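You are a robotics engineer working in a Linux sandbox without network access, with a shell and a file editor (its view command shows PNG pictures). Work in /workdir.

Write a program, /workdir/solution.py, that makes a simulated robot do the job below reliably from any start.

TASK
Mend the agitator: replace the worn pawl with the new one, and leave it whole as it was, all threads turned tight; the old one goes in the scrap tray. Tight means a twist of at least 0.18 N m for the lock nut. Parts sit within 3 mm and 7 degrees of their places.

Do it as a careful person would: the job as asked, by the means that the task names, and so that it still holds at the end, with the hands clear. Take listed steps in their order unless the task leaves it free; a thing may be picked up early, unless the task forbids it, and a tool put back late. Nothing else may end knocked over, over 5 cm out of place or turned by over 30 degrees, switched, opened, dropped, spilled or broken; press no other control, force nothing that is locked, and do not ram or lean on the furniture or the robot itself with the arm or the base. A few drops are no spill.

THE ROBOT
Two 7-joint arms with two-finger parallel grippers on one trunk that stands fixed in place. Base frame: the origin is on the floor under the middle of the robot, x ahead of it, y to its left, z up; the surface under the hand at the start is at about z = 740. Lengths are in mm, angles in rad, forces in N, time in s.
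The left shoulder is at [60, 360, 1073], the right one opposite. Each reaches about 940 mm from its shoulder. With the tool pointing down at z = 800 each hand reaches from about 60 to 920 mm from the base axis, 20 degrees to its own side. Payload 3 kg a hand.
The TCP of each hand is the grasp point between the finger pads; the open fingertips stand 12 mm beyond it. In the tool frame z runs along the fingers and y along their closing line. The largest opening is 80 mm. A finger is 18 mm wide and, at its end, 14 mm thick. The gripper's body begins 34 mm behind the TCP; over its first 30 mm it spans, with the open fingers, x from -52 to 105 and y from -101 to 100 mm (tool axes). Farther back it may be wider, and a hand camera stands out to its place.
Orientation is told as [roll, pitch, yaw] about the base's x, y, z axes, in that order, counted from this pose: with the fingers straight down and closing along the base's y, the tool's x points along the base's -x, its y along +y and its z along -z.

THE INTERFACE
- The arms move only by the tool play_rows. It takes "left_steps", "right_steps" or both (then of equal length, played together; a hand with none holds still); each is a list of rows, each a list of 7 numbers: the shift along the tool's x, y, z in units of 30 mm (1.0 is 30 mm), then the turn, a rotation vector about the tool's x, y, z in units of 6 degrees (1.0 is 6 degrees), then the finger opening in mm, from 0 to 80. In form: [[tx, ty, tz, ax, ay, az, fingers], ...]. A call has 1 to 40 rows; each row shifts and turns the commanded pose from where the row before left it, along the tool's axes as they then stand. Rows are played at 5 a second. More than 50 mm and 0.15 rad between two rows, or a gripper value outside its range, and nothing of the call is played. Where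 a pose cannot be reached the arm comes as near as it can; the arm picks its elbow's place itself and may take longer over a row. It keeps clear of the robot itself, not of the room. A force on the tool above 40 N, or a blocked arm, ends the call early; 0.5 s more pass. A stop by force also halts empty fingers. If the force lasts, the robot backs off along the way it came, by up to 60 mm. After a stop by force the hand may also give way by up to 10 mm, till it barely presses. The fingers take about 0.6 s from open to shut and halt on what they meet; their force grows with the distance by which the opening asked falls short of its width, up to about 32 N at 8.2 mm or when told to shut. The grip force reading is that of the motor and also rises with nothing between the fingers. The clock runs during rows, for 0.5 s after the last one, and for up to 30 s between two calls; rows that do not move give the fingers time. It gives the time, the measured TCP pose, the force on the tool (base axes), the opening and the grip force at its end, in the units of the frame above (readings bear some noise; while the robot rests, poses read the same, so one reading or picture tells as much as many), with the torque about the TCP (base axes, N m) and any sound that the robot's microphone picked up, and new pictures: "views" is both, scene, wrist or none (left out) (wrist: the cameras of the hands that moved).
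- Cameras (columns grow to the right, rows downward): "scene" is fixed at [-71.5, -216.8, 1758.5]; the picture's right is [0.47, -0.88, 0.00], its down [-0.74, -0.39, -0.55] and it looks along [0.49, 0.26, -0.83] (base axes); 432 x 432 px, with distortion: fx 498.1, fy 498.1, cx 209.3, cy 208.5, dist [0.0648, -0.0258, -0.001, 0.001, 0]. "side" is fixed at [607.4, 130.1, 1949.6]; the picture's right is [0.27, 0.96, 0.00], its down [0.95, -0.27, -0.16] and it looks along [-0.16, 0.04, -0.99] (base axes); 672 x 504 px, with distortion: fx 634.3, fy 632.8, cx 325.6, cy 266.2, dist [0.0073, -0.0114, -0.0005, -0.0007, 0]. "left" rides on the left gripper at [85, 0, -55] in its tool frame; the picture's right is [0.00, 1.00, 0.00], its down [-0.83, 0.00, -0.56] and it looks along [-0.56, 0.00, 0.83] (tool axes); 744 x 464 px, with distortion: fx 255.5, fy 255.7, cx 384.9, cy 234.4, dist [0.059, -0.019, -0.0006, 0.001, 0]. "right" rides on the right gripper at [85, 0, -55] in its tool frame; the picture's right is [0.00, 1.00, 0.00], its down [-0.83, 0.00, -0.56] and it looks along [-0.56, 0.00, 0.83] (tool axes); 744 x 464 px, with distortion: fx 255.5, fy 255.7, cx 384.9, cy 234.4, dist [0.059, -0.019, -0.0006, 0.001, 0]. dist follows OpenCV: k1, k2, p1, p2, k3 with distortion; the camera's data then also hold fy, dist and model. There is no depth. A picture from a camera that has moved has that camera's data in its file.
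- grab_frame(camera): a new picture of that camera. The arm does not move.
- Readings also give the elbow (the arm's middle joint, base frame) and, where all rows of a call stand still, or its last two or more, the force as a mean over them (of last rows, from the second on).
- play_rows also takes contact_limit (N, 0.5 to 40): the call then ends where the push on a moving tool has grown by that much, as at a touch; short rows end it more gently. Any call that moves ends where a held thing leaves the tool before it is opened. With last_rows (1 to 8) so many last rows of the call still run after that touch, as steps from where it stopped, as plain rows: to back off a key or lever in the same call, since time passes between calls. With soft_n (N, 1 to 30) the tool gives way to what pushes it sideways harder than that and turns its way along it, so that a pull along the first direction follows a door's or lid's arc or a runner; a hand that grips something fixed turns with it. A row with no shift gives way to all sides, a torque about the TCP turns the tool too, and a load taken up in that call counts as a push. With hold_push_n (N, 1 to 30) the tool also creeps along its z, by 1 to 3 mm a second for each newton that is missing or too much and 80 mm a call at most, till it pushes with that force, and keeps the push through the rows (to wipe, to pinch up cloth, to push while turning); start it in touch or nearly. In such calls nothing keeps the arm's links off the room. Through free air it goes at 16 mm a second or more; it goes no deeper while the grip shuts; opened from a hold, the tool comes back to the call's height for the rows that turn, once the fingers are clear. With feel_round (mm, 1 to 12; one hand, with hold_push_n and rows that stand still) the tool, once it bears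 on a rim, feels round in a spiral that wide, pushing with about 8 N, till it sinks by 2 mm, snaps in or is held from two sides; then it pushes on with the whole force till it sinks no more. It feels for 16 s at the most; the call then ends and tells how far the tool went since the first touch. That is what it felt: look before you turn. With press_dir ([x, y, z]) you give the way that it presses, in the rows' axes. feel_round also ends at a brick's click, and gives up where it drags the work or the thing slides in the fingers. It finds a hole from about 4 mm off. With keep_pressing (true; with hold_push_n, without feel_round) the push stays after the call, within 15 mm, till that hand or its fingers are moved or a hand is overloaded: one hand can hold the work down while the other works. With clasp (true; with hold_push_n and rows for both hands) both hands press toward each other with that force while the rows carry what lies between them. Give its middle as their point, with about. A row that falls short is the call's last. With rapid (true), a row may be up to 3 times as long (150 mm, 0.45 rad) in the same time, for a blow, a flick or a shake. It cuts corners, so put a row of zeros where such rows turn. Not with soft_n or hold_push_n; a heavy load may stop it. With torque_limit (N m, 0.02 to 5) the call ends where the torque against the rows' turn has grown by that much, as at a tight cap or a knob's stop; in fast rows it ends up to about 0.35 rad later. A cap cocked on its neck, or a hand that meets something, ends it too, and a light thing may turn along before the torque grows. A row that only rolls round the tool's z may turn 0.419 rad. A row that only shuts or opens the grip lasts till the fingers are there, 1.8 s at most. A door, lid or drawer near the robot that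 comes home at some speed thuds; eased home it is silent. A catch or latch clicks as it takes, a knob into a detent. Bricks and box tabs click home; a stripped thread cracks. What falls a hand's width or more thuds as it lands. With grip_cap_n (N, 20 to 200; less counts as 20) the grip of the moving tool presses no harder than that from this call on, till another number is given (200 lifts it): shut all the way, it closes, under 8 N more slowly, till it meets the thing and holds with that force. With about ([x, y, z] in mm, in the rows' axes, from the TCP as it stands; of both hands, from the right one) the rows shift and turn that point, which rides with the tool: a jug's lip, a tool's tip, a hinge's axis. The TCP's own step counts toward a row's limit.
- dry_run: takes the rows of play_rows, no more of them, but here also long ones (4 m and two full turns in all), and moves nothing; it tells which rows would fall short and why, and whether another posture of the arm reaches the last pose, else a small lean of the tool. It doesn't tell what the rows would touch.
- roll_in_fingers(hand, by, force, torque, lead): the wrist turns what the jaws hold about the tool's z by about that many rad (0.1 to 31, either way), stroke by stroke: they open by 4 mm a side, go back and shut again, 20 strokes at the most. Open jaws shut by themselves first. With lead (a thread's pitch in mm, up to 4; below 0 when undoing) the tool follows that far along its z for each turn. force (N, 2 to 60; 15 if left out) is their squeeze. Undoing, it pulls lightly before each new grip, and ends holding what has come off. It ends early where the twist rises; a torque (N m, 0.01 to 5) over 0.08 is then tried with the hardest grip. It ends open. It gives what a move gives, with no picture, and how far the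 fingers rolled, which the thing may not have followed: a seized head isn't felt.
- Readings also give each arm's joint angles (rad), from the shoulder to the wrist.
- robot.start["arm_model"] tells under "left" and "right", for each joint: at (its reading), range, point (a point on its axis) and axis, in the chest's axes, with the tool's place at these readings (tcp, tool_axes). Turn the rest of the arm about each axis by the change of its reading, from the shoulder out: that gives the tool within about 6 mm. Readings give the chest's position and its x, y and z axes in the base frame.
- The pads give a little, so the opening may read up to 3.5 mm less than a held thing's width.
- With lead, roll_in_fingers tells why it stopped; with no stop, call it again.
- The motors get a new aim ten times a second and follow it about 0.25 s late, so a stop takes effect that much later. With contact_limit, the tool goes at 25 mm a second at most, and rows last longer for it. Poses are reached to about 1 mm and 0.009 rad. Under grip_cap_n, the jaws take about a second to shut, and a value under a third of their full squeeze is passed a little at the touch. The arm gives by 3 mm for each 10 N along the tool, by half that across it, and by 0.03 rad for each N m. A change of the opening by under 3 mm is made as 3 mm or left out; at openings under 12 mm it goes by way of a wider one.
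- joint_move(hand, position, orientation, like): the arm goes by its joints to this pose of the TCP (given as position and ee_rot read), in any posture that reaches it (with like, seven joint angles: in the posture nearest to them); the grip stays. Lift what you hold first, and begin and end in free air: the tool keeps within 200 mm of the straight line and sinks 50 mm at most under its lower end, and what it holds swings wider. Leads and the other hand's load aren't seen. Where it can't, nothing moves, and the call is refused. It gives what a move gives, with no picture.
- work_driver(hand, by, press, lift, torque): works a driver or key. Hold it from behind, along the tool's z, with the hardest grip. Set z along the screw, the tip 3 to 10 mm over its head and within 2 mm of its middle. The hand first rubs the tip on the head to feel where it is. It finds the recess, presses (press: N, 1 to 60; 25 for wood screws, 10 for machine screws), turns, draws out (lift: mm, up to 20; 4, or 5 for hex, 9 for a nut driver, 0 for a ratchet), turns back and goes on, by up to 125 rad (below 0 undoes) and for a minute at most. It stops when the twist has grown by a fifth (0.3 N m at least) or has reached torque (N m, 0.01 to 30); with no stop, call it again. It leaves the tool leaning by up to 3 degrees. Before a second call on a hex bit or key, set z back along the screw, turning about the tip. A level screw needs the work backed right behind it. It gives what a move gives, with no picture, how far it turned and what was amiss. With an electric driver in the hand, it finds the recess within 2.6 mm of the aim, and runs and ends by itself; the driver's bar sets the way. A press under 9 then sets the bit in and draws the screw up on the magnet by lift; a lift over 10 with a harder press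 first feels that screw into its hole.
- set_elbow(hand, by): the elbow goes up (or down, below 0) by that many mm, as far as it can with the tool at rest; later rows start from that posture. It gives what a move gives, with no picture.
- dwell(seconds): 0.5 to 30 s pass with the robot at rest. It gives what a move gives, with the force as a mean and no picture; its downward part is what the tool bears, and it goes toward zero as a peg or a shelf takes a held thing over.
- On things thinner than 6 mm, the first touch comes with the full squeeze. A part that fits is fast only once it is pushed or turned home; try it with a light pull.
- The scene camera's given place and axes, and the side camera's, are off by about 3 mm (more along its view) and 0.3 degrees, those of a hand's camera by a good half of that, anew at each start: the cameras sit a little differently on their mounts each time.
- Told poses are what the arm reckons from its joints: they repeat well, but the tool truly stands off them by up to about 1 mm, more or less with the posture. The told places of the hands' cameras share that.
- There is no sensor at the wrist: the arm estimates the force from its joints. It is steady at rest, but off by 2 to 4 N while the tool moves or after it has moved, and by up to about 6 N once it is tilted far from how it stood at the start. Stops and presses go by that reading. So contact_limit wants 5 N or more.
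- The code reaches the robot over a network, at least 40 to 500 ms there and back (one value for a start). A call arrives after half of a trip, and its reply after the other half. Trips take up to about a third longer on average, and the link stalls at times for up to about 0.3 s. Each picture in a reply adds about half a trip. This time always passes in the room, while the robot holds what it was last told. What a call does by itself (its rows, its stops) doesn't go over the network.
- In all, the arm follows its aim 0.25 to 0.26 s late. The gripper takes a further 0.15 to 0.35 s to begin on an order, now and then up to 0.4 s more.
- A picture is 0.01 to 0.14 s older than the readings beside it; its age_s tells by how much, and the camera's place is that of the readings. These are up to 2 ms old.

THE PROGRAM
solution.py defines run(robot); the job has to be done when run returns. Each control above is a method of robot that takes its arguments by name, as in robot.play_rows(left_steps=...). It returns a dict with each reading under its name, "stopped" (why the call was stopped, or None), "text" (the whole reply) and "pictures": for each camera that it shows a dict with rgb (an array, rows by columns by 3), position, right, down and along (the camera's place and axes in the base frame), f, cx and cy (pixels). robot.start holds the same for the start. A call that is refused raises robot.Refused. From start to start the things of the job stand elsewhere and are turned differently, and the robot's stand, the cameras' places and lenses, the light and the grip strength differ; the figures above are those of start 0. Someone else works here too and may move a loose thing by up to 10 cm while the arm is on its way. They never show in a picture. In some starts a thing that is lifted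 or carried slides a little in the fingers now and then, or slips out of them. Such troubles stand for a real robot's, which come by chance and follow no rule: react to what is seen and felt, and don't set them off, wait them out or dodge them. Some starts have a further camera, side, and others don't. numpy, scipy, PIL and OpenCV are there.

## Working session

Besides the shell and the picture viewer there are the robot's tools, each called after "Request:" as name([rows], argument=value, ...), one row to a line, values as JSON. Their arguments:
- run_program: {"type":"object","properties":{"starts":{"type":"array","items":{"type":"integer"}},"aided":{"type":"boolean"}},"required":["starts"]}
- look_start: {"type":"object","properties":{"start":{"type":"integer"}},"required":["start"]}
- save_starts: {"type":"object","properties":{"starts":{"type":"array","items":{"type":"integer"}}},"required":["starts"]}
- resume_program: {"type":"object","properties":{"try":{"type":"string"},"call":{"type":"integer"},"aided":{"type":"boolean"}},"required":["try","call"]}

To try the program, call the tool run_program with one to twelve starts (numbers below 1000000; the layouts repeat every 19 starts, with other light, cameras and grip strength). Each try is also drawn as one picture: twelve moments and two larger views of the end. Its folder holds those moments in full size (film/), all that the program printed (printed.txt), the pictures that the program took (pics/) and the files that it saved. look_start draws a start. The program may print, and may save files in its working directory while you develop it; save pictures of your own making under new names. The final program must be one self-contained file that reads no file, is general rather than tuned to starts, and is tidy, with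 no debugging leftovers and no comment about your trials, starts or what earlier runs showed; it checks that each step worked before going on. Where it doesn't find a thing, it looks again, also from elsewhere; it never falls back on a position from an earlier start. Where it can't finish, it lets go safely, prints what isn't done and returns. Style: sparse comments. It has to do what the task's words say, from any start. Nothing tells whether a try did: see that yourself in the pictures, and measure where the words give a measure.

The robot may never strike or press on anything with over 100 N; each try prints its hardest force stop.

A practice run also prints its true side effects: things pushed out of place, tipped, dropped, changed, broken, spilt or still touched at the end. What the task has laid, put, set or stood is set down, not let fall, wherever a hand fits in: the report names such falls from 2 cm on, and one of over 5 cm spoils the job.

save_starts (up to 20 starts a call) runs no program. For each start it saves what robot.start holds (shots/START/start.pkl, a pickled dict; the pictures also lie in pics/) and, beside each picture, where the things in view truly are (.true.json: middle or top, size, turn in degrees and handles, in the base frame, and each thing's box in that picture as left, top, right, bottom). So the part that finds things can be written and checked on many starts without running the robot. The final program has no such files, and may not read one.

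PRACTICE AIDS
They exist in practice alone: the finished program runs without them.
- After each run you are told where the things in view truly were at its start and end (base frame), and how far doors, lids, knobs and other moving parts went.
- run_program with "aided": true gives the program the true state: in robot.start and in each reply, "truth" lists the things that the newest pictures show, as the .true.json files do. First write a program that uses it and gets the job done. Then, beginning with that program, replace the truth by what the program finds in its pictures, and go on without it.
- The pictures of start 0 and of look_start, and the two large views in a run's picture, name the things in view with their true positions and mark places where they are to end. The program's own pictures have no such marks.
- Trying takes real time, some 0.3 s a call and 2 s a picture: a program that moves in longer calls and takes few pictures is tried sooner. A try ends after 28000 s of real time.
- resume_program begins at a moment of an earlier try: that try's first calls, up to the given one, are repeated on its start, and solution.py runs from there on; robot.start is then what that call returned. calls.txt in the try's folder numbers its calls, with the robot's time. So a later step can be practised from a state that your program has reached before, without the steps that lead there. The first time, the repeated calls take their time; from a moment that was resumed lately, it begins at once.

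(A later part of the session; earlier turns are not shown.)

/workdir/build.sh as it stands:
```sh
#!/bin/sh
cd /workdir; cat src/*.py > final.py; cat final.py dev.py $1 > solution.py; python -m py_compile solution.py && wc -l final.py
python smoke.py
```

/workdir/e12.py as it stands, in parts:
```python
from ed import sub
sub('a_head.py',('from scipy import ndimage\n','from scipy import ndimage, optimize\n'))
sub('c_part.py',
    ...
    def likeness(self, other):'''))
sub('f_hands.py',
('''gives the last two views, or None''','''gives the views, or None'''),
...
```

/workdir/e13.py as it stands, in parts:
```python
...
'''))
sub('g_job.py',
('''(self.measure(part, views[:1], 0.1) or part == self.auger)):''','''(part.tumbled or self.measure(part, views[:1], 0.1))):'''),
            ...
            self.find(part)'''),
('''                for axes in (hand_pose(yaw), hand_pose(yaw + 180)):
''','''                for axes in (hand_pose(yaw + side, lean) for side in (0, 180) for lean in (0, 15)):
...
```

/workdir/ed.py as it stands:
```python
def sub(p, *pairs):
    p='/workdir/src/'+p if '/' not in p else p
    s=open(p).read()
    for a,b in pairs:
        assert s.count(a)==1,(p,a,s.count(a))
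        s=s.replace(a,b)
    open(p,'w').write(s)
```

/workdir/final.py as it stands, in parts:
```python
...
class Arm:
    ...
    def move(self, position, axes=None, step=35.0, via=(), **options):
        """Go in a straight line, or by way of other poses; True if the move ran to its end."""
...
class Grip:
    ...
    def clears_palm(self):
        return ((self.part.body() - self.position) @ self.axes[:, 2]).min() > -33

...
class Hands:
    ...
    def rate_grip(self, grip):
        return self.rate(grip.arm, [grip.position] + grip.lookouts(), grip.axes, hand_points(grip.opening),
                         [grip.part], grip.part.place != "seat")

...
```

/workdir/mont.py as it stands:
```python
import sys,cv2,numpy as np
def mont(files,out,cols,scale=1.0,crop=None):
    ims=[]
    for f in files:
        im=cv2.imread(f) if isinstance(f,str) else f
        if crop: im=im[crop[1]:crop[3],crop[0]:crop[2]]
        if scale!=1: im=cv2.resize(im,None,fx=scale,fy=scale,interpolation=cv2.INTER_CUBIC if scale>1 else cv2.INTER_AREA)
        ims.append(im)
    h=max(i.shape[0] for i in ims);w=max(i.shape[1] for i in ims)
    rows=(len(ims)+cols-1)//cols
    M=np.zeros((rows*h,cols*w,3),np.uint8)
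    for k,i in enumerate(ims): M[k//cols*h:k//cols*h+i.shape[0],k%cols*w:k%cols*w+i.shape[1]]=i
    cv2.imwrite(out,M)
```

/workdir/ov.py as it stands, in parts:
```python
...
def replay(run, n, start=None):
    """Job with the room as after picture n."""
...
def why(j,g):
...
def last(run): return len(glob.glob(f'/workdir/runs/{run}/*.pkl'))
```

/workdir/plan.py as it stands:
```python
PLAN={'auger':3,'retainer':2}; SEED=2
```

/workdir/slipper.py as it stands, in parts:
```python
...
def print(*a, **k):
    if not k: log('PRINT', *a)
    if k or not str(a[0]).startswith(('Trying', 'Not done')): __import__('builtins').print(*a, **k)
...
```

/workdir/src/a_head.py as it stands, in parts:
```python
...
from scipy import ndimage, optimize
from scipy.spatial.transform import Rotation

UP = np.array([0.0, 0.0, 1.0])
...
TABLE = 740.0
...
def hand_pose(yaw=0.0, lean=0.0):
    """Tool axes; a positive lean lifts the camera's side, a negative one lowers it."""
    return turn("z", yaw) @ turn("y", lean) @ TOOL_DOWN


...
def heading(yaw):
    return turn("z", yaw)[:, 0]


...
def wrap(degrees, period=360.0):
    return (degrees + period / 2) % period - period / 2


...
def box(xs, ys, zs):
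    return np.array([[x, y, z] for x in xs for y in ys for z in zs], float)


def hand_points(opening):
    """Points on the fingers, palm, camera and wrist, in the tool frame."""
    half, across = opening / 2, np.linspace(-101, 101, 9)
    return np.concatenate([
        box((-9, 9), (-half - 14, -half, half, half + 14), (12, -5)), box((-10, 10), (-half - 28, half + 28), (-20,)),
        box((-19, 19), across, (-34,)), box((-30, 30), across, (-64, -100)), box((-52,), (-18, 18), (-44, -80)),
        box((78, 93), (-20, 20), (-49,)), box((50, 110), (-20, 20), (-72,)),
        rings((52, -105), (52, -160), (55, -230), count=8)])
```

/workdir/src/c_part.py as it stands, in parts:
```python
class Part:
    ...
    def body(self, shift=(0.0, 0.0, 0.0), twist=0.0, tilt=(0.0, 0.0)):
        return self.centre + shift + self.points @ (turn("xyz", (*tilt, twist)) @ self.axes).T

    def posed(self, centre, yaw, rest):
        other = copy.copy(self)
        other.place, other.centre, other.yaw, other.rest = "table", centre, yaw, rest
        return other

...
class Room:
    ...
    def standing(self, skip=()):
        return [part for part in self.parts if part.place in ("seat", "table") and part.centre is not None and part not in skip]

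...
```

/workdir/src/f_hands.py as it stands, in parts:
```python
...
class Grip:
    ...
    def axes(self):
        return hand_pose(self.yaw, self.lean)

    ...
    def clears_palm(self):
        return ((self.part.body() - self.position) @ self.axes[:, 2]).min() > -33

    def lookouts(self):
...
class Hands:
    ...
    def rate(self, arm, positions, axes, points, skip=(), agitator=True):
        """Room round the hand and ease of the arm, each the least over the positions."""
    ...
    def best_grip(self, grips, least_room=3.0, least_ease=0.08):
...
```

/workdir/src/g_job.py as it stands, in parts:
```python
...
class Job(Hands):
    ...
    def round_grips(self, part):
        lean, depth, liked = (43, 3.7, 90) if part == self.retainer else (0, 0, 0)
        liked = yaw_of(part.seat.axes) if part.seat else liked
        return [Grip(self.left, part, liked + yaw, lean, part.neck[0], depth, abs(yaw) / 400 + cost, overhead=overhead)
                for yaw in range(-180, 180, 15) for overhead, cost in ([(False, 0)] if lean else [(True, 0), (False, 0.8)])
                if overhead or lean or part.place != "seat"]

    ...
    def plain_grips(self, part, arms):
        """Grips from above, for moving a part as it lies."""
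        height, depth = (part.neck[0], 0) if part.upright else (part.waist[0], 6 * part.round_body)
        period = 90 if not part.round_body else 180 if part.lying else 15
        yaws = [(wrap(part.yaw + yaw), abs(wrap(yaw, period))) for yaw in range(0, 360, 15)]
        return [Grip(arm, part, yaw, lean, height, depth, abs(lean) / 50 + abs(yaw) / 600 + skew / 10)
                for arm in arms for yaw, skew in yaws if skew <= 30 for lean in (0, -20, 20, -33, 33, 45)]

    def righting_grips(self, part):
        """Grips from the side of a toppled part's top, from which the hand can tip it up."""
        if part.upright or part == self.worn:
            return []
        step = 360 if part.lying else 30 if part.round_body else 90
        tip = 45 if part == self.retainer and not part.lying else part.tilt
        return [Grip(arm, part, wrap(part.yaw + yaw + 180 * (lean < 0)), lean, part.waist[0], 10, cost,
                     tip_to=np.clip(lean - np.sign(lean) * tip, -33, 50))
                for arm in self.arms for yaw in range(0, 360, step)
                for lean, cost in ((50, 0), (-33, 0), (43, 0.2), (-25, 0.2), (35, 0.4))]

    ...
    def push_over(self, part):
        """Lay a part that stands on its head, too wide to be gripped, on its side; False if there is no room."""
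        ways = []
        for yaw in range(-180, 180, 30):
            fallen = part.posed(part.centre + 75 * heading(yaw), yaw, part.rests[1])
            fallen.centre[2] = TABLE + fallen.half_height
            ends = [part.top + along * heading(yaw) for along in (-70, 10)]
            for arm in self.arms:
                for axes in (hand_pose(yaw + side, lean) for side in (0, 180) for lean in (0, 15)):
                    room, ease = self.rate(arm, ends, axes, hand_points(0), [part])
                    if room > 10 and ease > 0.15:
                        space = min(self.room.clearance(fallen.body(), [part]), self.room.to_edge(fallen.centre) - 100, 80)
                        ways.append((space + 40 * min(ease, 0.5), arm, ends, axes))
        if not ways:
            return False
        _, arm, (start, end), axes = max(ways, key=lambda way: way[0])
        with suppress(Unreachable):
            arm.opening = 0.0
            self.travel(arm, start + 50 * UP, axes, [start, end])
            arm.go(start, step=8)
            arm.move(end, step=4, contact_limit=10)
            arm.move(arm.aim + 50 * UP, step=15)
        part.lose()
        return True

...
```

```bash
cd /workdir && cat dev.py toss.py ov.py why.sh tossum.py; ls runs | tail -30
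```

```text
# ---- development logging ----
import pickle, traceback, time, os
np.set_printoptions(suppress=True, precision=1, linewidth=220)
LOG = open('log.txt', 'w')
def log(*a): print(*a, file=LOG, flush=True)
TRUTH, COUNT, JOB, NOW = {}, [0], [None], [0]
NAMES = {'cap': 'softener cap', 'lock nut': 'lock nut', 'auger': 'agitator auger', 'retainer': 'pawl retainer', 'worn pawl': 'worn pawl', 'new pawl': 'new pawl', 'scrap tray': 'scrap tray'}
def extra(r): return ' | '.join(l for l in r['text'].split('\n') if l and not l.startswith(('left_', 'right_', 'chest', 't:', 'left joints', 'right joints', 'head pan', 'taken')))
def note(r):
    for t in r.get('truth') or []:
        if 'centre' not in t or t['name'] == 'ratchet pawl': continue
        k = (t['centre'], t['yaw'], t['tilt'])
        if TRUTH.get(t['name']) != k: log('      truth', t['name'], *k)
        TRUTH[t['name']] = k
class Spy:
    def __init__(s, robot): s.r = robot; s.start = robot.start; s.Refused = robot.Refused; s.n = 0
    def __getattr__(s, name):
        def call(**kw):
            s.n += 1
            r = getattr(s.r, name)(**kw)
            side = kw.get('hand') or ('left' if 'left_steps' in kw else 'right')
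            opts = {k: v for k, v in kw.items() if k not in ('left_steps', 'right_steps', 'hand', 'like', 'position', 'orientation', 'press_dir')}
            if name == 'dry_run':
                if 'fall short' in r['text']: log(f'  #{s.n} DRY', r['text'][:160])
            elif f'{side}_position' in r:
                NOW[0] = r['t']; R = Rotation.from_euler('xyz', r[f'{side}_ee_rot']).as_matrix() @ TOOL_DOWN
                log(f'  #{s.n} {r["t"]:.0f}s {side[0]} {name[:4]} {np.array(r[side+"_position"])} y{yaw_of(R):.0f} l{lean_of(R):.0f} w{r[side+"_gripper_width"]} F{np.array(r[side+"_force"])} q{np.array(r[side+"_joint angles"])}', opts or '', extra(r)[:230])
            if r.get('pictures'): note(r)
            return r
        return call
_look = Arm.look
def look(s):
    v = _look(s); COUNT[0] += 1; pic = dict(s.reply['pictures'][s.side]); pic['png'] = cv2.imencode('.png', pic.pop('rgb'))[1]
    v.number = COUNT[0]
    load = s.load and dict(name=s.load.name, offset=s.load_offset, axes=s.load_axes)
    parts = {p.name: (p.place, p.centre, p.yaw, p.rest) for p in JOB[0].room.parts}
    pickle.dump(dict(pic=pic, side=s.side, p=s.position, R=s.axes, w=s.width, mount=s.mount, table=s.table_colour, truth=dict(TRUTH), load=load, parts=parts, axis=JOB[0].room.axis), open(f'{COUNT[0]:03d}.pkl', 'wb'))
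    m = ''
    if s.load and NAMES[s.load.name] in TRUTH:
        t = TRUTH[NAMES[s.load.name]]; m = f'inhand err {s.axes.T @ (np.array(t[0]) - s.position) - s.load_offset} tilt {t[2]}'
    log(f'    pic {COUNT[0]}', m)
    return v
Arm.look = look
_fit = fit_outline
LAST = [None]
def fit_outline(*a, **k):
    LAST[0] = _fit(*a, **k); return LAST[0]
def wrapm(cls, name, show):
    f = getattr(cls, name)
    def g(s, *a, **k):
        t = time.process_time()
        try: r = f(s, *a, **k)
        except Exception as e:
            log('!!', name, type(e).__name__, e); raise
        m = show(s, a, r)
        if m is not None: log(f'* {name}', m, f'({time.process_time()-t:.1f}cpu)')
        return r
    setattr(cls, name, g)
def versus(p):
    t = TRUTH.get(NAMES[p.name])
    return f'{p.name} {p.place} {p.centre} yaw {p.yaw:.0f}' + (f' ERR {p.centre - t[0]} {wrap(p.yaw - t[1]):.0f}' if t and p.centre is not None else '')
def tilt(p): return np.degrees(np.arccos(p.rest[2, 2]))
def versus(p):
    t = TRUTH.get(NAMES[p.name])
    return f'{p.name} {p.place} {p.centre} yaw {p.yaw:.0f} tilt {tilt(p):.0f}' + (f' ERR {p.centre - t[0]} {wrap(p.yaw - t[1]):.0f} ttilt {t[2]}' if t and p.centre is not None else '')
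wrapm(Job, 'measure', lambda s, a, r: f'pics {[getattr(v,"number",0) for v in a[1]]} match {LAST[0][1]:.2f} ' + versus(a[0]))
wrapm(Job, 'find_teeth', lambda s, a, r: f'{s.new.examined} pic {a[0].number} ' + versus(s.new))
wrapm(Job, 'shows_socket', lambda s, a, r: f'{r} pic {a[0].number} ' + versus(s.cap))
wrapm(Job, 'examine', lambda s, a, r: f'{a[0].examined} tumbled {a[0].tumbled} pic {COUNT[0]} ' + versus(a[0]))
wrapm(Job, 'inspect', lambda s, a, r: f'{r} {a[0].arm.side} yaw {a[0].yaw:.0f} lean {a[0].lean} ' + versus(a[0].part))
wrapm(Job, 'close_on', lambda s, a, r: f'{r} {a[0].arm.load_offset}')
wrapm(Job, 'in_tray', lambda s, a, r: f'{r} pic {COUNT[0]}')
for n in ('survey', 'find_worn', 'scrap_worn', 'fit_new', 'take_off', 'put_back', 'withdraw', 'search', 'relocate', 'put_on_table', 'insert', 'recover', 'miss', 'lay_in_tray', 'press_cap', 'screw_on'):
    wrapm(Job, n, lambda s, a, r: f'DONE {r if isinstance(r, (bool, np.bool_)) else ""} {[x.name for x in a if isinstance(x, Part)]} t={NOW[0]}')
wrapm(Job, 'travel', lambda s, a, r: None)
wrapm(Arm, 'swing', lambda s, a, r: None if r else f'REFUSED {a[0]}')
_track = Part.track
def track(s, *a):
    old = s.centre; _track(s, *a)
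    if s.centre is not old and (old is None or apart(old, s.centre) > 6): log('* track', versus(s))
Part.track = track
_init = Job.__init__
def init(s, robot):
    JOB[0] = s; note(robot.start); _init(s, robot); log('mounts', s.left.mount, s.right.mount, s.left.calibrated, s.right.calibrated)
Job.__init__ = init
_run = run
def run(robot):
    try: _run(Spy(robot))
    except Exception:
        log(traceback.format_exc()); print('CRASH', traceback.format_exc()[-400:])


def toss(job, part, grips, rng):
    grip = job.take(part, grips); arm = grip.arm
    t = TRUTH.get(NAMES[part.name])
    log(f'TAKEN {part.name} ttilt {t[2]} yawerr {wrap(part.yaw - t[1]):.0f} t={NOW[0]:.0f}')
    side = arm.sign
    for k in range(40):
        spots = job.room.free_spots(part, job.room.axis + [rng.uniform(-120, 60), side * rng.uniform(170, 330), 0])
        spot = spots[rng.integers(min(12, len(spots)))]
        axes = hand_pose(rng.uniform(-180, 180), rng.choice([-45, 70, 70, 0] if part.name != 'auger' else [70, 85, 85]))
        tip = angle_between(axes, turn('z', yaw_of(axes) - yaw_of(arm.axes)) @ arm.axes)
        h = rng.choice([15, 40, 80]) if tip > 55 else rng.choice([100, 160])
        pos = job.standing_pose(arm, spot, axes) + h * UP
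        room, ease = job.rate(arm, [pos], axes, arm.points(np.zeros(3), np.eye(3)))
        if room > 15 and ease > .3 and (tip > 55 or k > 12 or rng.random() < .15):
            try: job.travel(arm, pos, axes); break
            except Unreachable: pass
    part.centre = arm.position + arm.axes @ arm.load_offset
    arm.fingers(min(80, arm.load_width + 22)); job.robot.dwell(seconds=2)
    log(f'TOSS {part.name} h={h} tip={tip:.0f} t={NOW[0]:.0f}')
    job.recover(arm, part)

def tosses(job, part, grips, rng, n):
    try:
        for _ in range(n):
            job.carry_out(lambda: toss(job, part, grips, rng))
        def last():
            grip = job.take(part, grips); t = TRUTH.get(NAMES[part.name])
            log(f'TAKEN {part.name} ttilt {t[2]} yawerr {wrap(part.yaw - t[1]):.0f} t={NOW[0]:.0f}')
            job.put_on_table(grip.arm, grip.yaw, grip.lean, job.room.axis + [-40, 300 * grip.arm.sign, 0], lambda laid: job.best_grip(grips(laid), 12, .2))
        job.carry_out(last)
    except Failed as e:
        t = TRUTH.get(NAMES[part.name])
        log(f'GAVEUP {part.name}: {e} truth {np.array(t[0]) - job.room.axis} ttilt {t[2]} t={NOW[0]:.0f}')
        raise

def run(robot):
    try:
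        job = Job(Spy(robot)); rng = np.random.default_rng(int(abs(robot.start['left_position'][0] * 1000 + robot.start['right_position'][1] * 10)) + SEED)
        job.survey()
        if PLAN.get('new pawl'):
            job.new.seat = Seat(job.room.axis + [0, 26, 118], 90, job.left, hand_pose(-90 + rng.uniform(-90, 200), -35))
            tosses(job, job.new, lambda p: [job.pocket_grip(job.left, p)], rng, PLAN['new pawl'])
        for part in job.stack:
            if not any(PLAN.get(p.name) for p in job.stack[job.stack.index(part):]): break
            job.carry_out(lambda: job.take_off(part))
            if PLAN.get(part.name): tosses(job, part, job.round_grips, rng, PLAN[part.name])
    except Failed as e: log('END', e)
    except Exception:
        log(traceback.format_exc()); print('CRASH', traceback.format_exc()[-100:])
import pickle,os,glob,sys
exec(open('/workdir/final.py').read())
from mont import mont
np.set_printoptions(precision=2,suppress=True,linewidth=200)
class FakeArm(Arm):
    def __init__(s,d):
        s.side=d['side']; s.position=d['p']; s.axes=d['R']; s.width=d['w']; s.mount=d['mount']; s.table_colour=d['table']; s.calibrated=True; s.load=None
        pic=dict(d['pic']); pic['rgb']=cv2.imdecode(pic['png'],1); s.reply={'pictures':{s.side:pic}}
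def V(run,n):
    d=pickle.load(open((f'/workdir/runs/{run}' if os.path.isdir(f'/workdir/runs/{run}') else glob.glob(f'/workdir/runs/{run}*')[0])+f'/{n:03d}.pkl','rb')); a=FakeArm(d); v=a.view(); v.d=d; v.arm=a; v.rgb=a.reply['pictures'][a.side]['rgb']; return v
class R0: start=pickle.load(open('/workdir/shots/0/start.pkl','rb'))
def job(v):
    j=Job(R0); j.room.axis=v.d['axis']
    for p in j.room.parts: p.place,p.centre,p.yaw,p.rest=v.d['parts'][p.name]
    return j
def draw(v,bodies,half=60,s=3,c=None,gamma=.7):
    im=v.rgb[:,:,::-1].copy(); im=(255*(im/255)**gamma).astype(np.uint8)
    im=cv2.resize(im,None,fx=s,fy=s,interpolation=cv2.INTER_CUBIC)
    for b in bodies: cv2.polylines(im,[(((v.silhouette(b)+.5)*s-.5)*8).round().astype(np.int32)],True,(255,0,255),1,cv2.LINE_AA,3)
    u,w=(v.project(np.concatenate(bodies).mean(0) if c is None else c)*s).astype(int); im=cv2.copyMakeBorder(im,half*s,half*s,half*s,half*s,0)
    return im[w:w+2*half*s,u:u+2*half*s]
def sheet(run,ns,out='v/a.png',cols=3,scale=.6):
    ims=[]
    for n in ns:
        im=V(run,n).rgb[:,:,::-1].copy(); cv2.putText(im,str(n),(6,26),0,.9,(0,255,255),2); ims.append(im)
    mont(ims,out,cols,scale)
def replay(run, n, start=None):
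    """Job with the room as after picture n."""
    if start is not None: R0.start=pickle.load(open(f'/workdir/shots/{start}/start.pkl','rb'))
    v=V(run,n); j=job(v)
    for k in range(1,n+1):
        w=V(run,k)
        for p in j.room.parts: p.place,p.centre,p.yaw,p.rest=w.d['parts'][p.name]
        if w.d['axis'] is None:
            for p in j.room.parts: p.place,p.centre,p.yaw,p.rest=V(run,8).d['parts'][p.name]
        w.hide(j.room.axis + rings((112, 14), (58, 150), (20, SHAFT_TOP - TABLE))); j.room.mark(w)
    for a in j.arms: j.room.mark(a.first_view)
    return j
def roommap(j,out='v/a.png'):
    im=np.dstack([j.room.bare*255,j.room.explained*128,(j.room.from_tall<0)*255]).astype(np.uint8)[::-1,::-1]
    cv2.imwrite(out,cv2.resize(im,None,fx=4,fy=4,interpolation=cv2.INTER_NEAREST))
def why(j,g):
    arm=g.arm; pts=hand_points(g.opening); out=[]
    for pos in [g.position]+g.lookouts():
        q,e=arm.chain.solve(pos,g.axes)
        fr=''
        if q is not None:
            b=arm.chain.forearm(q); gaps=np.array([np.maximum(d,b[:,2]-t) for d,t in j.room.obstacles(b)])-FOREARM; k=np.unravel_index(gaps.argmin(),gaps.shape); fr=f'fore {gaps.min():.0f}(o{k[0]} b{k[1]})'
        P=pos+pts@g.axes.T; gaps=np.array([np.maximum(d,P[:,2]-t) for d,t in j.room.obstacles(P,[g.part],g.part.place!="seat")]); k=np.unravel_index(gaps.argmin(),gaps.shape)
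        out.append(f'hand {gaps.min():.0f}(o{k[0]} {pts[k[1]].round()}) ease {e:.2f} {fr}')
    print(arm.side,round(g.yaw),g.lean,' | '.join(out))
def last(run): return len(glob.glob(f'/workdir/runs/{run}/*.pkl'))
#!/bin/sh
# why.sh run start [before] [after] [match number]
f=$(ls -d /workdir/runs/$1_start$2)/log.txt
n=$(grep -n '^!!' $f | sed -n "${5:-1}p" | cut -d: -f1)
sed -n "$((n-${3:-8})),$((n+${4:-0}))p" $f | sed 's/; the commanded pose.*//; s/the force on the tool changed by as much as was asked/TOUCH/; s/  */ /g' | cut -c1-${W:-250}
import glob,re,sys
for f in sorted(sum([glob.glob(f'runs/{r}*/log.txt') for r in sys.argv[1:]],[])):
    out=[]
    for l in open(f):
        if l.startswith('TOSS'): out.append('\n   '+l.split(' h=')[0][5:]+':')
        m=re.match(r'\* examine (\w+) tumbled (\w+) pic (\d+) (.*?) (table|lost|seat) .* tilt (\d+)(?: ERR \[(.*?)\] (\S+) ttilt (\d+))?',l)
        if m and out:
            if m[5]=='lost': out.append(f'MISS@{m[3]}(t{m[9]})')
            elif m[1]=='False': out.append(f'?@{m[3]}')
            else:
                ok=abs(int(m[6])-int(m[9]))<20
                out.append(f'{m[6]}' if ok else f'WRONG{m[6]}/{m[9]}@{m[3]}')
        if l.startswith('* close_on False'): out.append('nogrip')
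        if l.startswith('* relocate'): out.append('>')
        if l.startswith('* search DONE False'): out.append('notfound')
        if l.startswith('!! travel Unreach'): out.append('U')
        if 'left the tool' in l and l.startswith('  #'): out.append('slip')
        if 'passed its limit' in l or 'blocked' in l: out.append('FORCE')
        if l.startswith('TAKEN') and out: out.append('OK' if 'ttilt 0 ' in l and ('pawl' not in l or re.search(r'yawerr -?\d ',l)) else 'BAD '+l.strip())
        if l.startswith(('GAVEUP','Traceback')): out.append(l.strip()[:150])
    print(f[5:-8],' '.join(out).replace('\n  ',' |'))
025_start66
025_start67
027_start0
027_start1
027_start10
027_start12
027_start16
027_start2
027_start3
027_start4
027_start6
027_start7
027_start8
027_start9
028_start0
028_start10
028_start12
028_start16
028_start2
028_start3
028_start8
028_start9
029_start0
029_start10
029_start12
029_start16
029_start2
029_start3
029_start8
029_start9
```

```bash
cd /workdir && python tossum.py 029 && grep -n "" runs/029_start8/log.txt | grep -n -i "w0\.\|w-0\|contact_limit': 10" | head -12 | cut -c1-260
```

```text
029_start0  | auger: U 120 > MISS@29(t0) 0 OK  | auger: 120 > ?@44 ?@45 0 OK  | auger: 180 180 180 180 U 180 U U 180 U 180 180 GAVEUP auger: the auger could not be gripped truth [-143.5  354.4   46. ] ttilt 180 t=912
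029_start10  | auger: 120 > ?@25 0 OK  | auger: MISS@35(t117) 120 > ?@43 MISS@46(t0) ?@48 0 OK FORCE FORCE U FORCE U  | auger: notfound nogrip nogrip notfound notfound nogrip nogrip notfound GAVEUP auger: the auger could not be found truth [ 62.8 135.8  56. ] ttilt 17 t=814
029_start12  | auger: 120 > MISS@27(t121) MISS@41(t121) MISS@55(t121) notfound nogrip nogrip MISS@76(t121) notfound notfound nogrip nogrip MISS@108(t121) MISS@122(t121) notfound GAVEUP auger: the auger could not be found truth [ 87.3 466.7  44. ] ttilt 121 t=1184
029_start16  | auger: 180 180 FORCE 180 180 180 180 FORCE 180 180 180 180 180 180 180 180 180 180 GAVEUP auger: the auger could not be gripped truth [-17.3 542.2  46. ] ttilt 180 t=806
029_start2  | auger: MISS@21(t124) 120 > 41 > 0 OK  | auger: 120 GAVEUP auger: the auger could not be gripped truth [-103.6  394.1   42. ] ttilt 117 t=478
029_start3  | auger: 120 > MISS@27(t0) MISS@31(t0) 0 OK  | auger: 120 GAVEUP auger: the auger could not be gripped truth [-58.8 410.3  43. ] ttilt 119 t=468
029_start8 slip WRONG41/0@21 nogrip ?@26 0 OK  | auger: 120 > ?@40 0 OK  | auger: 180 180 180 ?@60 180 180 180 GAVEUP auger: the auger could not be gripped truth [ 51.3 564.1  46. ] ttilt 180 t=792
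029_start9  | auger: 180 180 180 180 180 180 180 180 180 180 180 180 180 180 180 180 GAVEUP auger: the auger could not be gripped truth [-55.2 463.7  46. ] ttilt 180 t=966
127:127:  #80 329s l play [689.2 569.2 858.4] y-0 l1 w0.0 F[1.2 0.5 1.2] q[-0.3  0.6 -0.1  1.7  0.   0.8 -0.4]  stopped in row 1 (left hand): the held thing left the tool; the commanded pose is now the measured one
174:174:  #109 372s l play [630.9 580.6 839.2] y-4 l-33 w0.0 F[ 0.3 -0.9  1.6] q[-2.5 -0.8  2.1  2.1  1.9  0.7 -1.8]  
365:365:  #238 599s l play [615.7 563.  881.8] y30 l0 w0.0 F[-0.3  0.2 -0.1] q[-0.2  0.4 -0.1  2.1  0.1  0.7  0.1]  
366:366:  #239 601s l play [615.9 563.5 832.5] y30 l0 w0.0 F[0.5 0.1 0.5] q[-0.2  0.5 -0.1  2.1  0.1  0.6  0.1]  
367:367:  #240 606s l play [685.7 603.1 832.8] y30 l0 w0.0 F[ 0.3 -0.6  3.8] q[-0.3  0.7 -0.1  1.7  0.1  0.8  0.1] {'contact_limit': 10} 
368:368:  #241 608s l play [685.4 603.3 881.6] y30 l0 w0.0 F[-0.1  0.5 -0.3] q[-0.3  0.6 -0.1  1.7  0.1  0.8  0.1]  
389:389:  #254 637s l play [702.9 575.4 881.3] y60 l0 w0.0 F[ 0.1 -0.6  0.5] q[-0.1  0.6 -0.2  1.7  0.2  0.8  0.6]  
390:390:  #255 639s l play [703.1 575.7 831.5] y60 l0 w0.0 F[-1.1  0.6  1.2] q[-0.1  0.7 -0.2  1.7  0.2  0.8  0.6]  
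391:391:  #256 644s l play [743.7 644.4 832. ] y60 l0 w0.0 F[ 0.4 -0.3  1.1] q[-0.2  0.9 -0.2  1.3  0.2  0.9  0.5] {'contact_limit': 10} 
392:392:  #257 646s l play [743.8 644.6 881.8] y60 l0 w0.0 F[-0.6  0.1  0.2] q[-0.2  0.8 -0.2  1.3  0.2  1.   0.6]  
411:411:  #269 676s l play [777.6 769.8 882.2] y-90 l15 w0.0 F[0.5 0.7 0. ] q[-0.5  1.2  0.   0.7 -0.3  1.2 -1.9]  
412:412:  #270 678s l play [777.4 770.8 832.7] y-90 l15 w0.0 F[ 1.1 -0.8  1.3] q[-0.5  1.3  0.   0.6 -0.3  1.1 -1.9]  
```

```bash
cd /workdir && cat > t.py <<'E'
from ov import *
for run,s in (('029_start2',2),('029_start3',3)):
    j=replay(run,last(run),s); p=j.auger; p.tumbled=True
    print(run,j.room.axis,p.centre,p.yaw,p.tilt,[(q.name,q.centre-j.room.axis) for q in j.room.standing()])
    for g in j.righting_grips(p):
        if g.arm.side=='left': why(j,g); print('   palm',g.clears_palm())
    n=0
    for g in j.plain_grips(p,[j.left]):
        r=j.rate_grip(g)
        if r[0]>3 and r[1]>.08: print('plain ok',round(g.yaw),g.lean,np.round(r,2),g.clears_palm(),g.width)
E
python t.py | cut -c1-220
```

```text
029_start2 [659.58 260.94 740.  ] [554.62 656.29 784.65] 200 119.99999999999999 [('cap', array([-28.93, 218.26,  30.3 ])), ('lock nut', array([-118.91,  278.84,    8.  ])), ('auger', array([-104.96,  395.35,   44.65])), 
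left -160 50 hand 23(o2 [-10.  68. -20.]) ease -1.00  | hand 132(o1 [ 9. 54. 12.]) ease -1.00  | hand 99(o1 [-19. 101. -34.]) ease -1.00 
   palm True
left 20 -33 hand 29(o2 [ 10. -68. -20.]) ease 0.08 fore 40(o3 b8) | hand 120(o1 [ -9. -54.  12.]) ease 0.56 fore 175(o3 b8) | hand 98(o1 [  19. -101.  -34.]) ease 0.30 fore 103(o3 b0)
   palm False
left -160 43 hand 25(o2 [-10.  68. -20.]) ease -1.00  | hand 130(o1 [-19. 101. -34.]) ease 0.00 fore 151(o3 b8) | hand 98(o1 [-19. 101. -34.]) ease 0.02 fore 114(o3 b1)
   palm True
left 20 -25 hand 33(o2 [ 10. -68. -20.]) ease 0.29 fore 54(o3 b8) | hand 116(o1 [ -9. -54.  12.]) ease 0.52 fore 160(o3 b0) | hand 102(o1 [  19. -101.  -34.]) ease 0.52 fore 124(o3 b0)
   palm False
left -160 35 hand 28(o2 [-10.  68. -20.]) ease 0.02 fore 35(o3 b8) | hand 125(o1 [-19. 101. -34.]) ease 0.00 fore 139(o3 b0) | hand 97(o1 [-19. 101. -34.]) ease 0.00 fore 101(o3 b0)
   palm False
plain ok -160 0 [35.65  0.4 ] False 56
plain ok -160 -20 [36.4   0.36] False 56
plain ok -160 20 [30.66  0.15] False 56
plain ok -160 -33 [36.06  0.37] False 56
plain ok -145 0 [35.65  0.57] False 56
plain ok -145 -20 [38.6   0.55] False 56
plain ok -145 20 [30.66  0.41] False 56
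plain ok -145 -33 [36.06  0.54] False 56
plain ok -130 0 [45.85  0.71] False 56
plain ok -130 -20 [49.73  0.72] False 56
plain ok -130 20 [37.76  0.45] False 56
plain ok -130 -33 [36.06  0.69] False 56
plain ok -130 33 [32.85  0.13] False 56
plain ok -10 0 [35.65  0.79] False 56
plain ok -10 -20 [37.5   0.59] False 56
plain ok -10 20 [30.66  1.03] False 56
plain ok -10 -33 [36.04  0.4 ] False 56
plain ok -10 33 [26.01  1.  ] False 56
plain ok 5 0 [35.65  0.79] False 56
plain ok 5 -20 [31.13  0.49] False 56
plain ok 5 20 [30.66  1.07] False 56
plain ok 5 -33 [32.85  0.2 ] False 56
plain ok 5 33 [26.01  0.97] False 56
plain ok 5 45 [3.6  0.83] False 56
plain ok 20 0 [35.65  0.79] False 56
plain ok 20 -20 [30.66  0.43] False 56
plain ok 20 20 [36.4   1.08] False 56
plain ok 20 33 [36.    0.95] False 56
plain ok 20 45 [7.95 0.72] False 56
plain ok 35 0 [35.65  0.79] False 56
plain ok 35 -20 [30.66  0.41] False 56
plain ok 35 20 [38.6   1.08] False 56
plain ok 35 33 [36.    0.95] False 56
plain ok 35 45 [7.95 0.69] False 56
plain ok 50 0 [45.85  0.79] False 56
plain ok 50 -20 [37.76  0.45] False 56
plain ok 50 20 [49.73  1.08] False 56
plain ok 50 -33 [32.85  0.13] False 56
plain ok 50 33 [36.    0.96] False 56
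plain ok 50 45 [7.95 0.76] False 56
plain ok 170 -20 [30.66  0.11] False 56
plain ok 170 -33 [26.01  0.17] False 56
plain ok -175 0 [35.65  0.13] False 56
plain ok -175 -20 [30.66  0.29] False 56
plain ok -175 -33 [26.01  0.34] False 56
029_start3 [559.85 160.67 740.  ] [499.8  569.8  784.65] 170 119.99999999999999 [('cap', array([-19.28, 229.13,  30.3 ])), ('lock nut', array([-51.07, 349.33,   8.  ])), ('auger', array([-60.05, 409.13,  44.65])), ('reta
left 170 50 hand 30(o2 [ 9. 54. 12.]) ease -1.00  | hand 136(o2 [ -9. -54.  12.]) ease -1.00  | hand 110(o2 [ -9. -54.  12.]) ease -1.00 
   palm True
left -10 -33 hand 28(o2 [ -9. -54.  12.]) ease 0.62 fore 39(o3 b8) | hand 134(o1 [ -9. -54.  12.]) ease 0.36 fore 174(o3 b8) | hand 109(o2 [  9. -54.  12.]) ease 0.44 fore 146(o3 b8)
   palm False
left 170 43 hand 29(o2 [ 9. 54. 12.]) ease -1.00  | hand 137(o2 [ -9. -54.  12.]) ease 0.00 fore 151(o3 b8) | hand 109(o2 [ -9. -40.  12.]) ease -1.00 
   palm True
left -10 -25 hand 28(o2 [ -9. -54.  12.]) ease 0.65 fore 54(o3 b8) | hand 127(o1 [ -9. -54.  12.]) ease 0.37 fore 189(o3 b8) | hand 110(o2 [  9. -54.  12.]) ease 0.42 fore 159(o3 b8)
   palm False
left 170 35 hand 29(o2 [ 9. 54. 12.]) ease 0.00 fore 35(o3 b8) | hand 138(o2 [ -9. -54.  12.]) ease 0.00 fore 139(o3 b0) | hand 109(o2 [ -9. -40.  12.]) ease -1.00 
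   palm False
plain ok 170 -20 [24.85  0.13] False 56
plain ok 170 -33 [23.53  0.23] False 56
plain ok -175 0 [15.2   0.08] False 56
plain ok -175 -20 [16.91  0.31] False 56
plain ok -175 -33 [13.97  0.39] False 56
plain ok -160 0 [7.77 0.36] False 56
plain ok -160 -20 [8.74 0.41] False 56
plain ok -160 20 [7.32 0.17] False 56
plain ok -160 -33 [9.71 0.43] False 56
plain ok -40 0 [49.65  0.5 ] False 56
plain ok -40 -20 [50.2   0.47] False 56
plain ok -40 20 [38.85  0.63] False 56
plain ok -40 -33 [35.99  0.48] False 56
plain ok -40 33 [23.26  0.74] False 56
plain ok -25 0 [41.02  0.5 ] False 56
plain ok -25 -20 [39.52  0.42] False 56
plain ok -25 20 [37.81  0.68] False 56
plain ok -25 -33 [36.    0.41] False 56
plain ok -25 33 [18.95  0.82] False 56
plain ok -10 0 [28.06  0.5 ] False 56
plain ok -10 -20 [26.55  0.38] False 56
plain ok -10 20 [24.85  0.73] False 56
plain ok -10 -33 [26.25  0.37] False 56
plain ok -10 33 [16.45  0.89] False 56
plain ok 5 0 [15.2  0.5] False 56
plain ok 5 -20 [13.89  0.31] False 56
plain ok 5 20 [16.91  0.76] False 56
plain ok 5 33 [13.97  0.94] False 56
plain ok 20 0 [7.77 0.5 ] False 56
plain ok 20 -20 [7.32 0.25] False 56
plain ok 20 20 [8.74 0.77] False 56
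plain ok 20 33 [9.71 0.97] False 56
plain ok 20 45 [8.04 1.01] False 56
plain ok 140 0 [49.65  0.17] False 56
plain ok 140 20 [50.2   0.45] False 56
plain ok 140 33 [35.98  0.47] False 56
plain ok 140 45 [50.1   0.49] False 56
plain ok 155 20 [39.52  0.38] False 56
plain ok 155 33 [36.    0.38] False 56
plain ok 155 45 [39.42  0.38] False 56
```

```bash
cd /workdir && cat > e14.py <<'E'
from ed import sub
sub('a_head.py',
 ("from scipy.spatial.transform import Rotation", "from scipy.spatial import ConvexHull\nfrom scipy.spatial.transform import Rotation"),
 ("box((-19, 19), across, (-34,))", "box((-19, 0, 19), across, (-34,))"))
sub('f_hands.py',
 ("""        return ((self.part.body() - self.position) @ self.axes[:, 2]).min() > -33
""", """        faces, points = ConvexHull(self.part.body()).equations, hand_points(self.opening)
        palm = self.position + points[points[:, 2] < -30] @ self.axes.T
        return (palm @ faces[:, :3].T + faces[:, 3]).max(axis=1).min() > 1
"""))
sub('g_job.py',
 ("            ends = [part.top + along * heading(yaw) for along in (-70, 10)]\n",
  "            arc = [part.top + along * heading(yaw) + up * UP for along, up in ((-72, -3), (-52, -3), (-30, 13), (12, 25))]\n"),
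 ("room, ease = self.rate(arm, ends, axes, hand_points(0), [part])", "room, ease = self.rate(arm, arc[::3], axes, hand_points(0), [part])"),
 ("ways.append((space + 40 * min(ease, 0.5), arm, ends, axes))", "ways.append((space + 40 * min(ease, 0.5), arm, arc, axes))"),
 ("        _, arm, (start, end), axes = max(", "        _, arm, (start, *via, end), axes = max("),
 ("arm.move(end, step=4, contact_limit=10)", "arm.move(end, step=4, via=[(point, axes) for point in via], contact_limit=10)"),
 ("for lean in (0, 15)):", "for lean in (0,)):") )
sub('g_job.py', ("for axes in (hand_pose(yaw + side, lean) for side in (0, 180) for lean in (0,)):", "for axes in (hand_pose(yaw), hand_pose(yaw + 180)):"))
E
python e14.py && echo "PLAN={'auger':3}; SEED=2" > plan.py && ./build.sh "toss.py plan.py" && cat > t.py <<'E'
from ov import *
j=replay('029_start2',last('029_start2'),2); p=j.auger; p.tumbled=True
def gap(g):
    faces, points = ConvexHull(g.part.body()).equations, hand_points(g.opening)
    palm = g.position + points[points[:, 2] < -30] @ g.axes.T
    return (palm @ faces[:, :3].T + faces[:, 3]).max(axis=1).min()
print([(round(g.yaw),g.lean,round(gap(g))) for g in j.righting_grips(p) if g.arm.side=='left'])
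print([(round(wrap(g.yaw-p.yaw)),g.lean,round(gap(g))) for g in j.plain_grips(p,[j.left])])
print(j.best_grip(j.righting_grips(p)) is not None, j.best_grip(j.plain_grips(p,j.arms)) is not None)
for q in j.stack+[j.new]:
    for r in q.rests:
        a=q.posed(np.array([500,400,0.]),0,r); a.centre[2]=TABLE+a.half_height
        print(q.name,round(a.tilt),'round',min([round(gap(g)) for g in j.round_grips(a)]) if a.upright and q!=j.new else '', 'right',sorted({(g.lean,round(gap(g))) for g in j.righting_grips(a)})[:6],'plain',sorted({(round(gap(g))) for g in j.plain_grips(a,[j.left])})[:3])
E
python t.py | cut -c1-900 | head -20
```

```text
1682 final.py
smoke ok, first call joint_move
[(-160, 50, 15), (20, -33, 6), (-160, 43, 12), (20, -25, -1), (-160, 35, 8)]
[(0, 0, -20), (0, -20, -36), (0, 20, -6), (0, -33, -40), (0, 33, 3), (0, 45, 9), (15, 0, -19), (15, -20, -32), (15, 20, -5), (15, -33, -37), (15, 33, 3), (15, 45, 9), (30, 0, -26), (30, -20, -34), (30, 20, -10), (30, -33, -33), (30, 33, -1), (30, 45, 6), (150, 0, -26), (150, -20, -16), (150, 20, -34), (150, -33, -4), (150, 33, -33), (150, 45, -38), (165, 0, -19), (165, -20, -15), (165, 20, -32), (165, -33, -1), (165, 33, -37), (165, 45, -34), (-180, 0, -20), (-180, -20, -10), (-180, 20, -36), (-180, -33, 3), (-180, 33, -40), (-180, 45, -39), (-165, 0, -19), (-165, -20, -15), (-165, 20, -32), (-165, -33, -1), (-165, 33, -37), (-165, 45, -34), (-150, 0, -26), (-150, -20, -16), (-150, 20, -34), (-150, -33, -4), (-150, 33, -33), (-150, 45, -38), (-30, 0, -26), (-30, -20, -34), (-30, 20, -10), (-30, -33, -33), (-30, 33, -1), (-30, 45, 6), (-15, 0, -19), (-15, -20, -32), (-15, 20, -5), (-15, -
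False False
cap 0 round 17 right [] plain [6, 7, 9]
cap 90 round  right [(-33, 8), (-25, 6), (35, 7), (43, 4), (50, 3)] plain [0, 1, 2]
cap 180 round  right [(-33, 7), (-25, 8), (35, 6), (43, 2), (50, 6)] plain [0, 1, 3]
lock nut 0 round 32 right [] plain [20, 22, 26]
lock nut 90 round  right [(-33, 22), (-25, 25), (35, 21), (43, 25), (50, 28)] plain [18, 19, 20]
lock nut 180 round  right [(-33, 34), (-25, 33), (35, 34), (43, 32), (43, 33), (50, 31)] plain [30, 32, 33]
auger 0 round 28 right [] plain [13, 14, 19]
auger 120 round  right [(-33, 6), (-25, -1), (35, 8), (43, 12), (50, 15)] plain [-40, -39, -38]
auger 41 round  right [(-33, 33), (-25, 29), (35, 34), (43, 35), (50, 32)] plain [2, 3, 4]
auger 180 round  right [(-33, -36), (-25, -36), (35, -36), (43, -33), (50, -28)] plain [-44, -37, -36]
retainer 0 round 29 right [] plain [25, 27, 30]
retainer 140 round  right [(-33, 14), (-25, 16), (35, 14), (43, 16), (50, 16)] plain [10, 11, 12]
retainer 180 round  right [(-33, 24), (-25, 29), (35, 23), (43, 17), (50, 18)] plain [14, 21, 29]
new pawl 0 round  right [] plain [19, 21, 22]
new pawl 90 round  right [(-33, 31), (-25, 28), (35, 32), (43, 31), (50, 27)] plain [21, 23, 24]
new pawl 90 round  right [(-33, 26), (-25, 27), (35, 25), (43, 22), (50, 25)] plain [19, 20, 21]
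new pawl 90 round  right [(-33, 31), (-25, 28), (35, 32), (43, 31), (50, 27)] plain [21, 23, 24]
```

```bash
cd /workdir && cat > e15.py <<'E'
from ed import sub
sub('g_job.py',
 ("        step = 360 if part.lying else 30 if part.round_body else 90\n",
  "        yaws = (0, -15, 15) if part.lying else range(0, 360, 30 if part.round_body else 90)\n"),
 ("""lean, part.waist[0], 10, cost,
                     tip_to=np.clip(lean - np.sign(lean) * tip, -33, 50))
                for arm in self.arms for yaw in range(0, 360, step)
""", """lean, part.waist[0], 10,
                     cost + part.lying * abs(yaw) / 20, tip_to=np.clip(lean - np.sign(lean) * tip, -33, 50))
                for arm in self.arms for yaw in yaws
"""))
E
python e15.py && ./build.sh "toss.py plan.py" && python t.py | sed -n 3p
```

```text
1682 final.py
smoke ok, first call joint_move
True False
```

Request:
run_program(starts=[0,2,3,9,16,8], aided=true)

```text
start 0: the program ran to its end; ended at 346 s after 107 calls; force stops 1, the hardest at 40 N; side effects: none; picture: runs/030_start0/film.png
truly, at the start (base frame, mm): new pawl middle [352.0, -161.0, 748.0], turned -77.0 degrees; agitator auger middle [460.0, 110.0, 883.0], turned -90.0 degrees; softener cap middle [460.0, 110.0, 952.0], turned -90.0 degrees; scrap tray top [649.0, -118.0, 744.0], turned -112.0 degrees; scrap tray middle [649.0, -118.0, 754.0], turned -112.0 degrees
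truly, at the end (base frame, mm): new pawl middle [352.0, -161.0, 748.0], turned -77.0 degrees; ratchet pawl middle [460.0, 84.0, 858.0], turned -90.0 degrees; pawl retainer middle [460.0, 110.0, 877.0], turned -90.0 degrees; agitator auger middle [358.0, 432.0, 786.0], turned -64.0 degrees; lock nut middle [479.0, 450.0, 748.0], turned -150.0 degrees; softener cap middle [480.0, 330.0, 770.0], turned -90.0 degrees; worn pawl middle [434.0, 110.0, 858.0], turned -180.0 degrees; scrap tray top [649.0, -118.0, 744.0], turned -112.0 degrees; agitator base middle [460.0, 110.0, 847.0], turned -90.0 degrees; leaflet middle [740.0, 348.0, 873.0], turned -98.0 degrees

start 2: the program ran to its end; ended at 350 s after 120 calls; force stops 0; side effects: none; picture: runs/030_start2/film.png
truly, at the start (base frame, mm): new pawl middle [460.0, 172.0, 748.0], turned -27.0 degrees; agitator auger middle [660.0, 260.0, 883.0], turned -90.0 degrees; softener cap middle [660.0, 260.0, 952.0], turned -90.0 degrees; scrap tray top [684.0, 23.0, 744.0], turned -17.0 degrees; scrap tray middle [684.0, 23.0, 754.0], turned -17.0 degrees
truly, at the end (base frame, mm): new pawl middle [460.0, 172.0, 748.0], turned -27.0 degrees; ratchet pawl middle [660.0, 234.0, 858.0], turned -90.0 degrees; ratchet pawl middle [686.0, 260.0, 858.0], turned 0.0 degrees; pawl retainer middle [660.0, 260.0, 877.0], turned -90.0 degrees; agitator auger middle [597.0, 586.0, 785.0], turned -153.0 degrees; lock nut middle [540.0, 449.0, 748.0], turned -119.0 degrees; softener cap middle [630.0, 480.0, 770.0], turned -90.0 degrees; worn pawl middle [634.0, 260.0, 858.0], turned -180.0 degrees; scrap tray top [684.0, 23.0, 744.0], turned -17.0 degrees; leaflet middle [879.0, 693.0, 873.0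], turned -100.0 degrees; agitator base middle [660.0, 260.0, 847.0], turned -90.0 degrees

start 3: the program ran to its end; ended at 845 s after 440 calls; force stops 0; side effects: none; picture: runs/030_start3/film.png
truly, at the start (base frame, mm): new pawl middle [575.0, 1.0, 748.0], turned 112.0 degrees; agitator auger middle [560.0, 160.0, 883.0], turned -90.0 degrees; softener cap middle [560.0, 160.0, 952.0], turned -90.0 degrees; scrap tray top [503.0, -96.0, 744.0], turned -84.0 degrees; scrap tray middle [503.0, -96.0, 754.0], turned -84.0 degrees
truly, at the end (base frame, mm): new pawl middle [575.0, 1.0, 748.0], turned 112.0 degrees; ratchet pawl middle [560.0, 134.0, 858.0], turned -90.0 degrees; ratchet pawl middle [586.0, 160.0, 858.0], turned 0.0 degrees; pawl retainer middle [560.0, 160.0, 877.0], turned -90.0 degrees; agitator auger middle [510.0, 660.0, 786.0], turned -174.0 degrees; lock nut middle [510.0, 509.0, 748.0], turned -120.0 degrees; softener cap middle [553.0, 381.0, 770.0], turned -80.0 degrees; scrap tray top [503.0, -96.0, 744.0], turned -84.0 degrees; leaflet middle [792.0, 557.0, 873.0], turned -103.0 degrees
Trying again: the auger slipped out of the fingers.

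start 9: the program ran to its end; ended at 1028 s after 488 calls; force stops 0; side effects: none; picture: runs/030_start9/film.png
truly, at the start (base frame, mm): new pawl middle [525.0, -64.0, 748.0], turned 104.0 degrees; agitator auger middle [610.0, 160.0, 883.0], turned -90.0 degrees; softener cap middle [610.0, 160.0, 952.0], turned -90.0 degrees; scrap tray top [684.0, -19.0, 744.0], turned -180.0 degrees; agitator base middle [610.0, 160.0, 847.0], turned -90.0 degrees; scrap tray middle [684.0, -19.0, 754.0], turned -180.0 degrees
truly, at the end (base frame, mm): new pawl middle [525.0, -64.0, 748.0], turned 104.0 degrees; ratchet pawl middle [610.0, 134.0, 858.0], turned -90.0 degrees; ratchet pawl middle [636.0, 160.0, 858.0], turned 0.0 degrees; pawl retainer middle [611.0, 160.0, 877.0], turned -92.0 degrees; agitator auger middle [571.0, 510.0, 786.0], turned 102.0 degrees; lock nut middle [661.0, 360.0, 748.0], turned -61.0 degrees; softener cap middle [602.0, 355.0, 770.0], turned -75.0 degrees; worn pawl middle [584.0, 160.0, 858.0], turned 180.0 degrees; scrap tray top [684.0, -19.0, 744.0], turned -180.0 degrees; leaflet middle [830.0, 579.0, 873.0], turned -78.0 degrees; agitator base middle [610.0, 160.0, 847.0], turned -90.0 degrees
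Trying again: the auger slipped out of the fingers.
Trying again: the auger slipped out of the fingers.
Trying again: the auger slipped out of the fingers.
Trying again: the auger slipped out of the fingers.
Trying again: the auger slipped out of the fingers.

start 16: the program ran to its end; ended at 352 s after 109 calls; force stops 0; side effects: none; picture: runs/030_start16/film.png
truly, at the start (base frame, mm): new pawl middle [423.0, -5.0, 748.0], turned 131.0 degrees; agitator auger middle [510.0, 160.0, 883.0], turned -90.0 degrees; softener cap middle [510.0, 160.0, 952.0], turned -90.0 degrees; scrap tray top [479.0, -151.0, 744.0], turned -11.0 degrees; agitator base middle [510.0, 160.0, 847.0], turned -90.0 degrees
truly, at the end (base frame, mm): new pawl middle [423.0, -5.0, 748.0], turned 131.0 degrees; pawl retainer middle [510.0, 160.0, 877.0], turned -90.0 degrees; agitator auger middle [433.0, 611.0, 782.0], turned -180.0 degrees; lock nut middle [511.0, 539.0, 748.0], turned -101.0 degrees; softener cap middle [481.0, 389.0, 770.0], turned -90.0 degrees; scrap tray top [479.0, -151.0, 744.0], turned -11.0 degrees; leaflet middle [743.0, 586.0, 873.0], turned -108.0 degrees

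start 8: the program ran to its end; ended at 699 s after 289 calls; force stops 0; side effects: none; picture: runs/030_start8/film.png
truly, at the start (base frame, mm): new pawl middle [820.0, 2.0, 748.0], turned -148.0 degrees; agitator auger middle [760.0, 210.0, 883.0], turned -90.0 degrees; softener cap middle [760.0, 210.0, 952.0], turned -90.0 degrees; scrap tray top [706.0, -110.0, 744.0], turned -147.0 degrees
truly, at the end (base frame, mm): new pawl middle [820.0, 2.0, 748.0], turned -148.0 degrees; ratchet pawl middle [760.0, 184.0, 858.0], turned -90.0 degrees; pawl retainer middle [760.0, 210.0, 877.0], turned -90.0 degrees; agitator auger middle [782.0, 499.0, 784.0], turned -166.0 degrees; lock nut middle [629.0, 480.0, 748.0], turned -93.0 degrees; softener cap middle [718.0, 417.0, 770.0], turned -90.0 degrees; worn pawl middle [734.0, 210.0, 858.0], turned 180.0 degrees; scrap tray top [706.0, -110.0, 744.0], turned -147.0 degrees; leaflet middle [1058.0, 513.0, 873.0], turned -89.0 degrees; agitator base middle [760.0, 210.0, 847.0], turned -90.0 degrees
```

```bash
cd /workdir && python tossum.py 030 | cut -c1-500
```

```text
030_start0 FORCE OK  | auger: 180 GAVEUP auger: the auger could not be gripped truth [-102.4  321.5   46. ] ttilt 180 t=346
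030_start16  | auger: MISS@21(t117) 120 GAVEUP auger: the auger could not be gripped truth [-77.3 450.1  42. ] ttilt 117 t=352
030_start2  | auger: 120 GAVEUP auger: the auger could not be gripped truth [-62.6 325.   45. ] ttilt 122 t=350
030_start3  | auger: 120 > ?@25 120 > ?@32 MISS@35(t0) 0 OK  | auger: 120 nogrip 120 slip 120 > ?@61 0 OK  | auger: 120 slip nogrip 120 > ?@81 0 OK
030_start8  | auger: 120 > ?@25 0 OK  | auger: 120 > ?@39 120 > ?@46 120 U U U > ?@55 120 GAVEUP auger: the auger could not be gripped truth [ 21.5 289.3  44. ] ttilt 121 t=698
030_start9 slip notfound OK slip ?@34 0 OK  | auger: ?@43 120 > ?@50 ?@52 0 OK  | auger: 120 slip 120 slip 120 > ?@78 MISS@81(t0) 0 OK  | auger: 120 slip 0 OK
```

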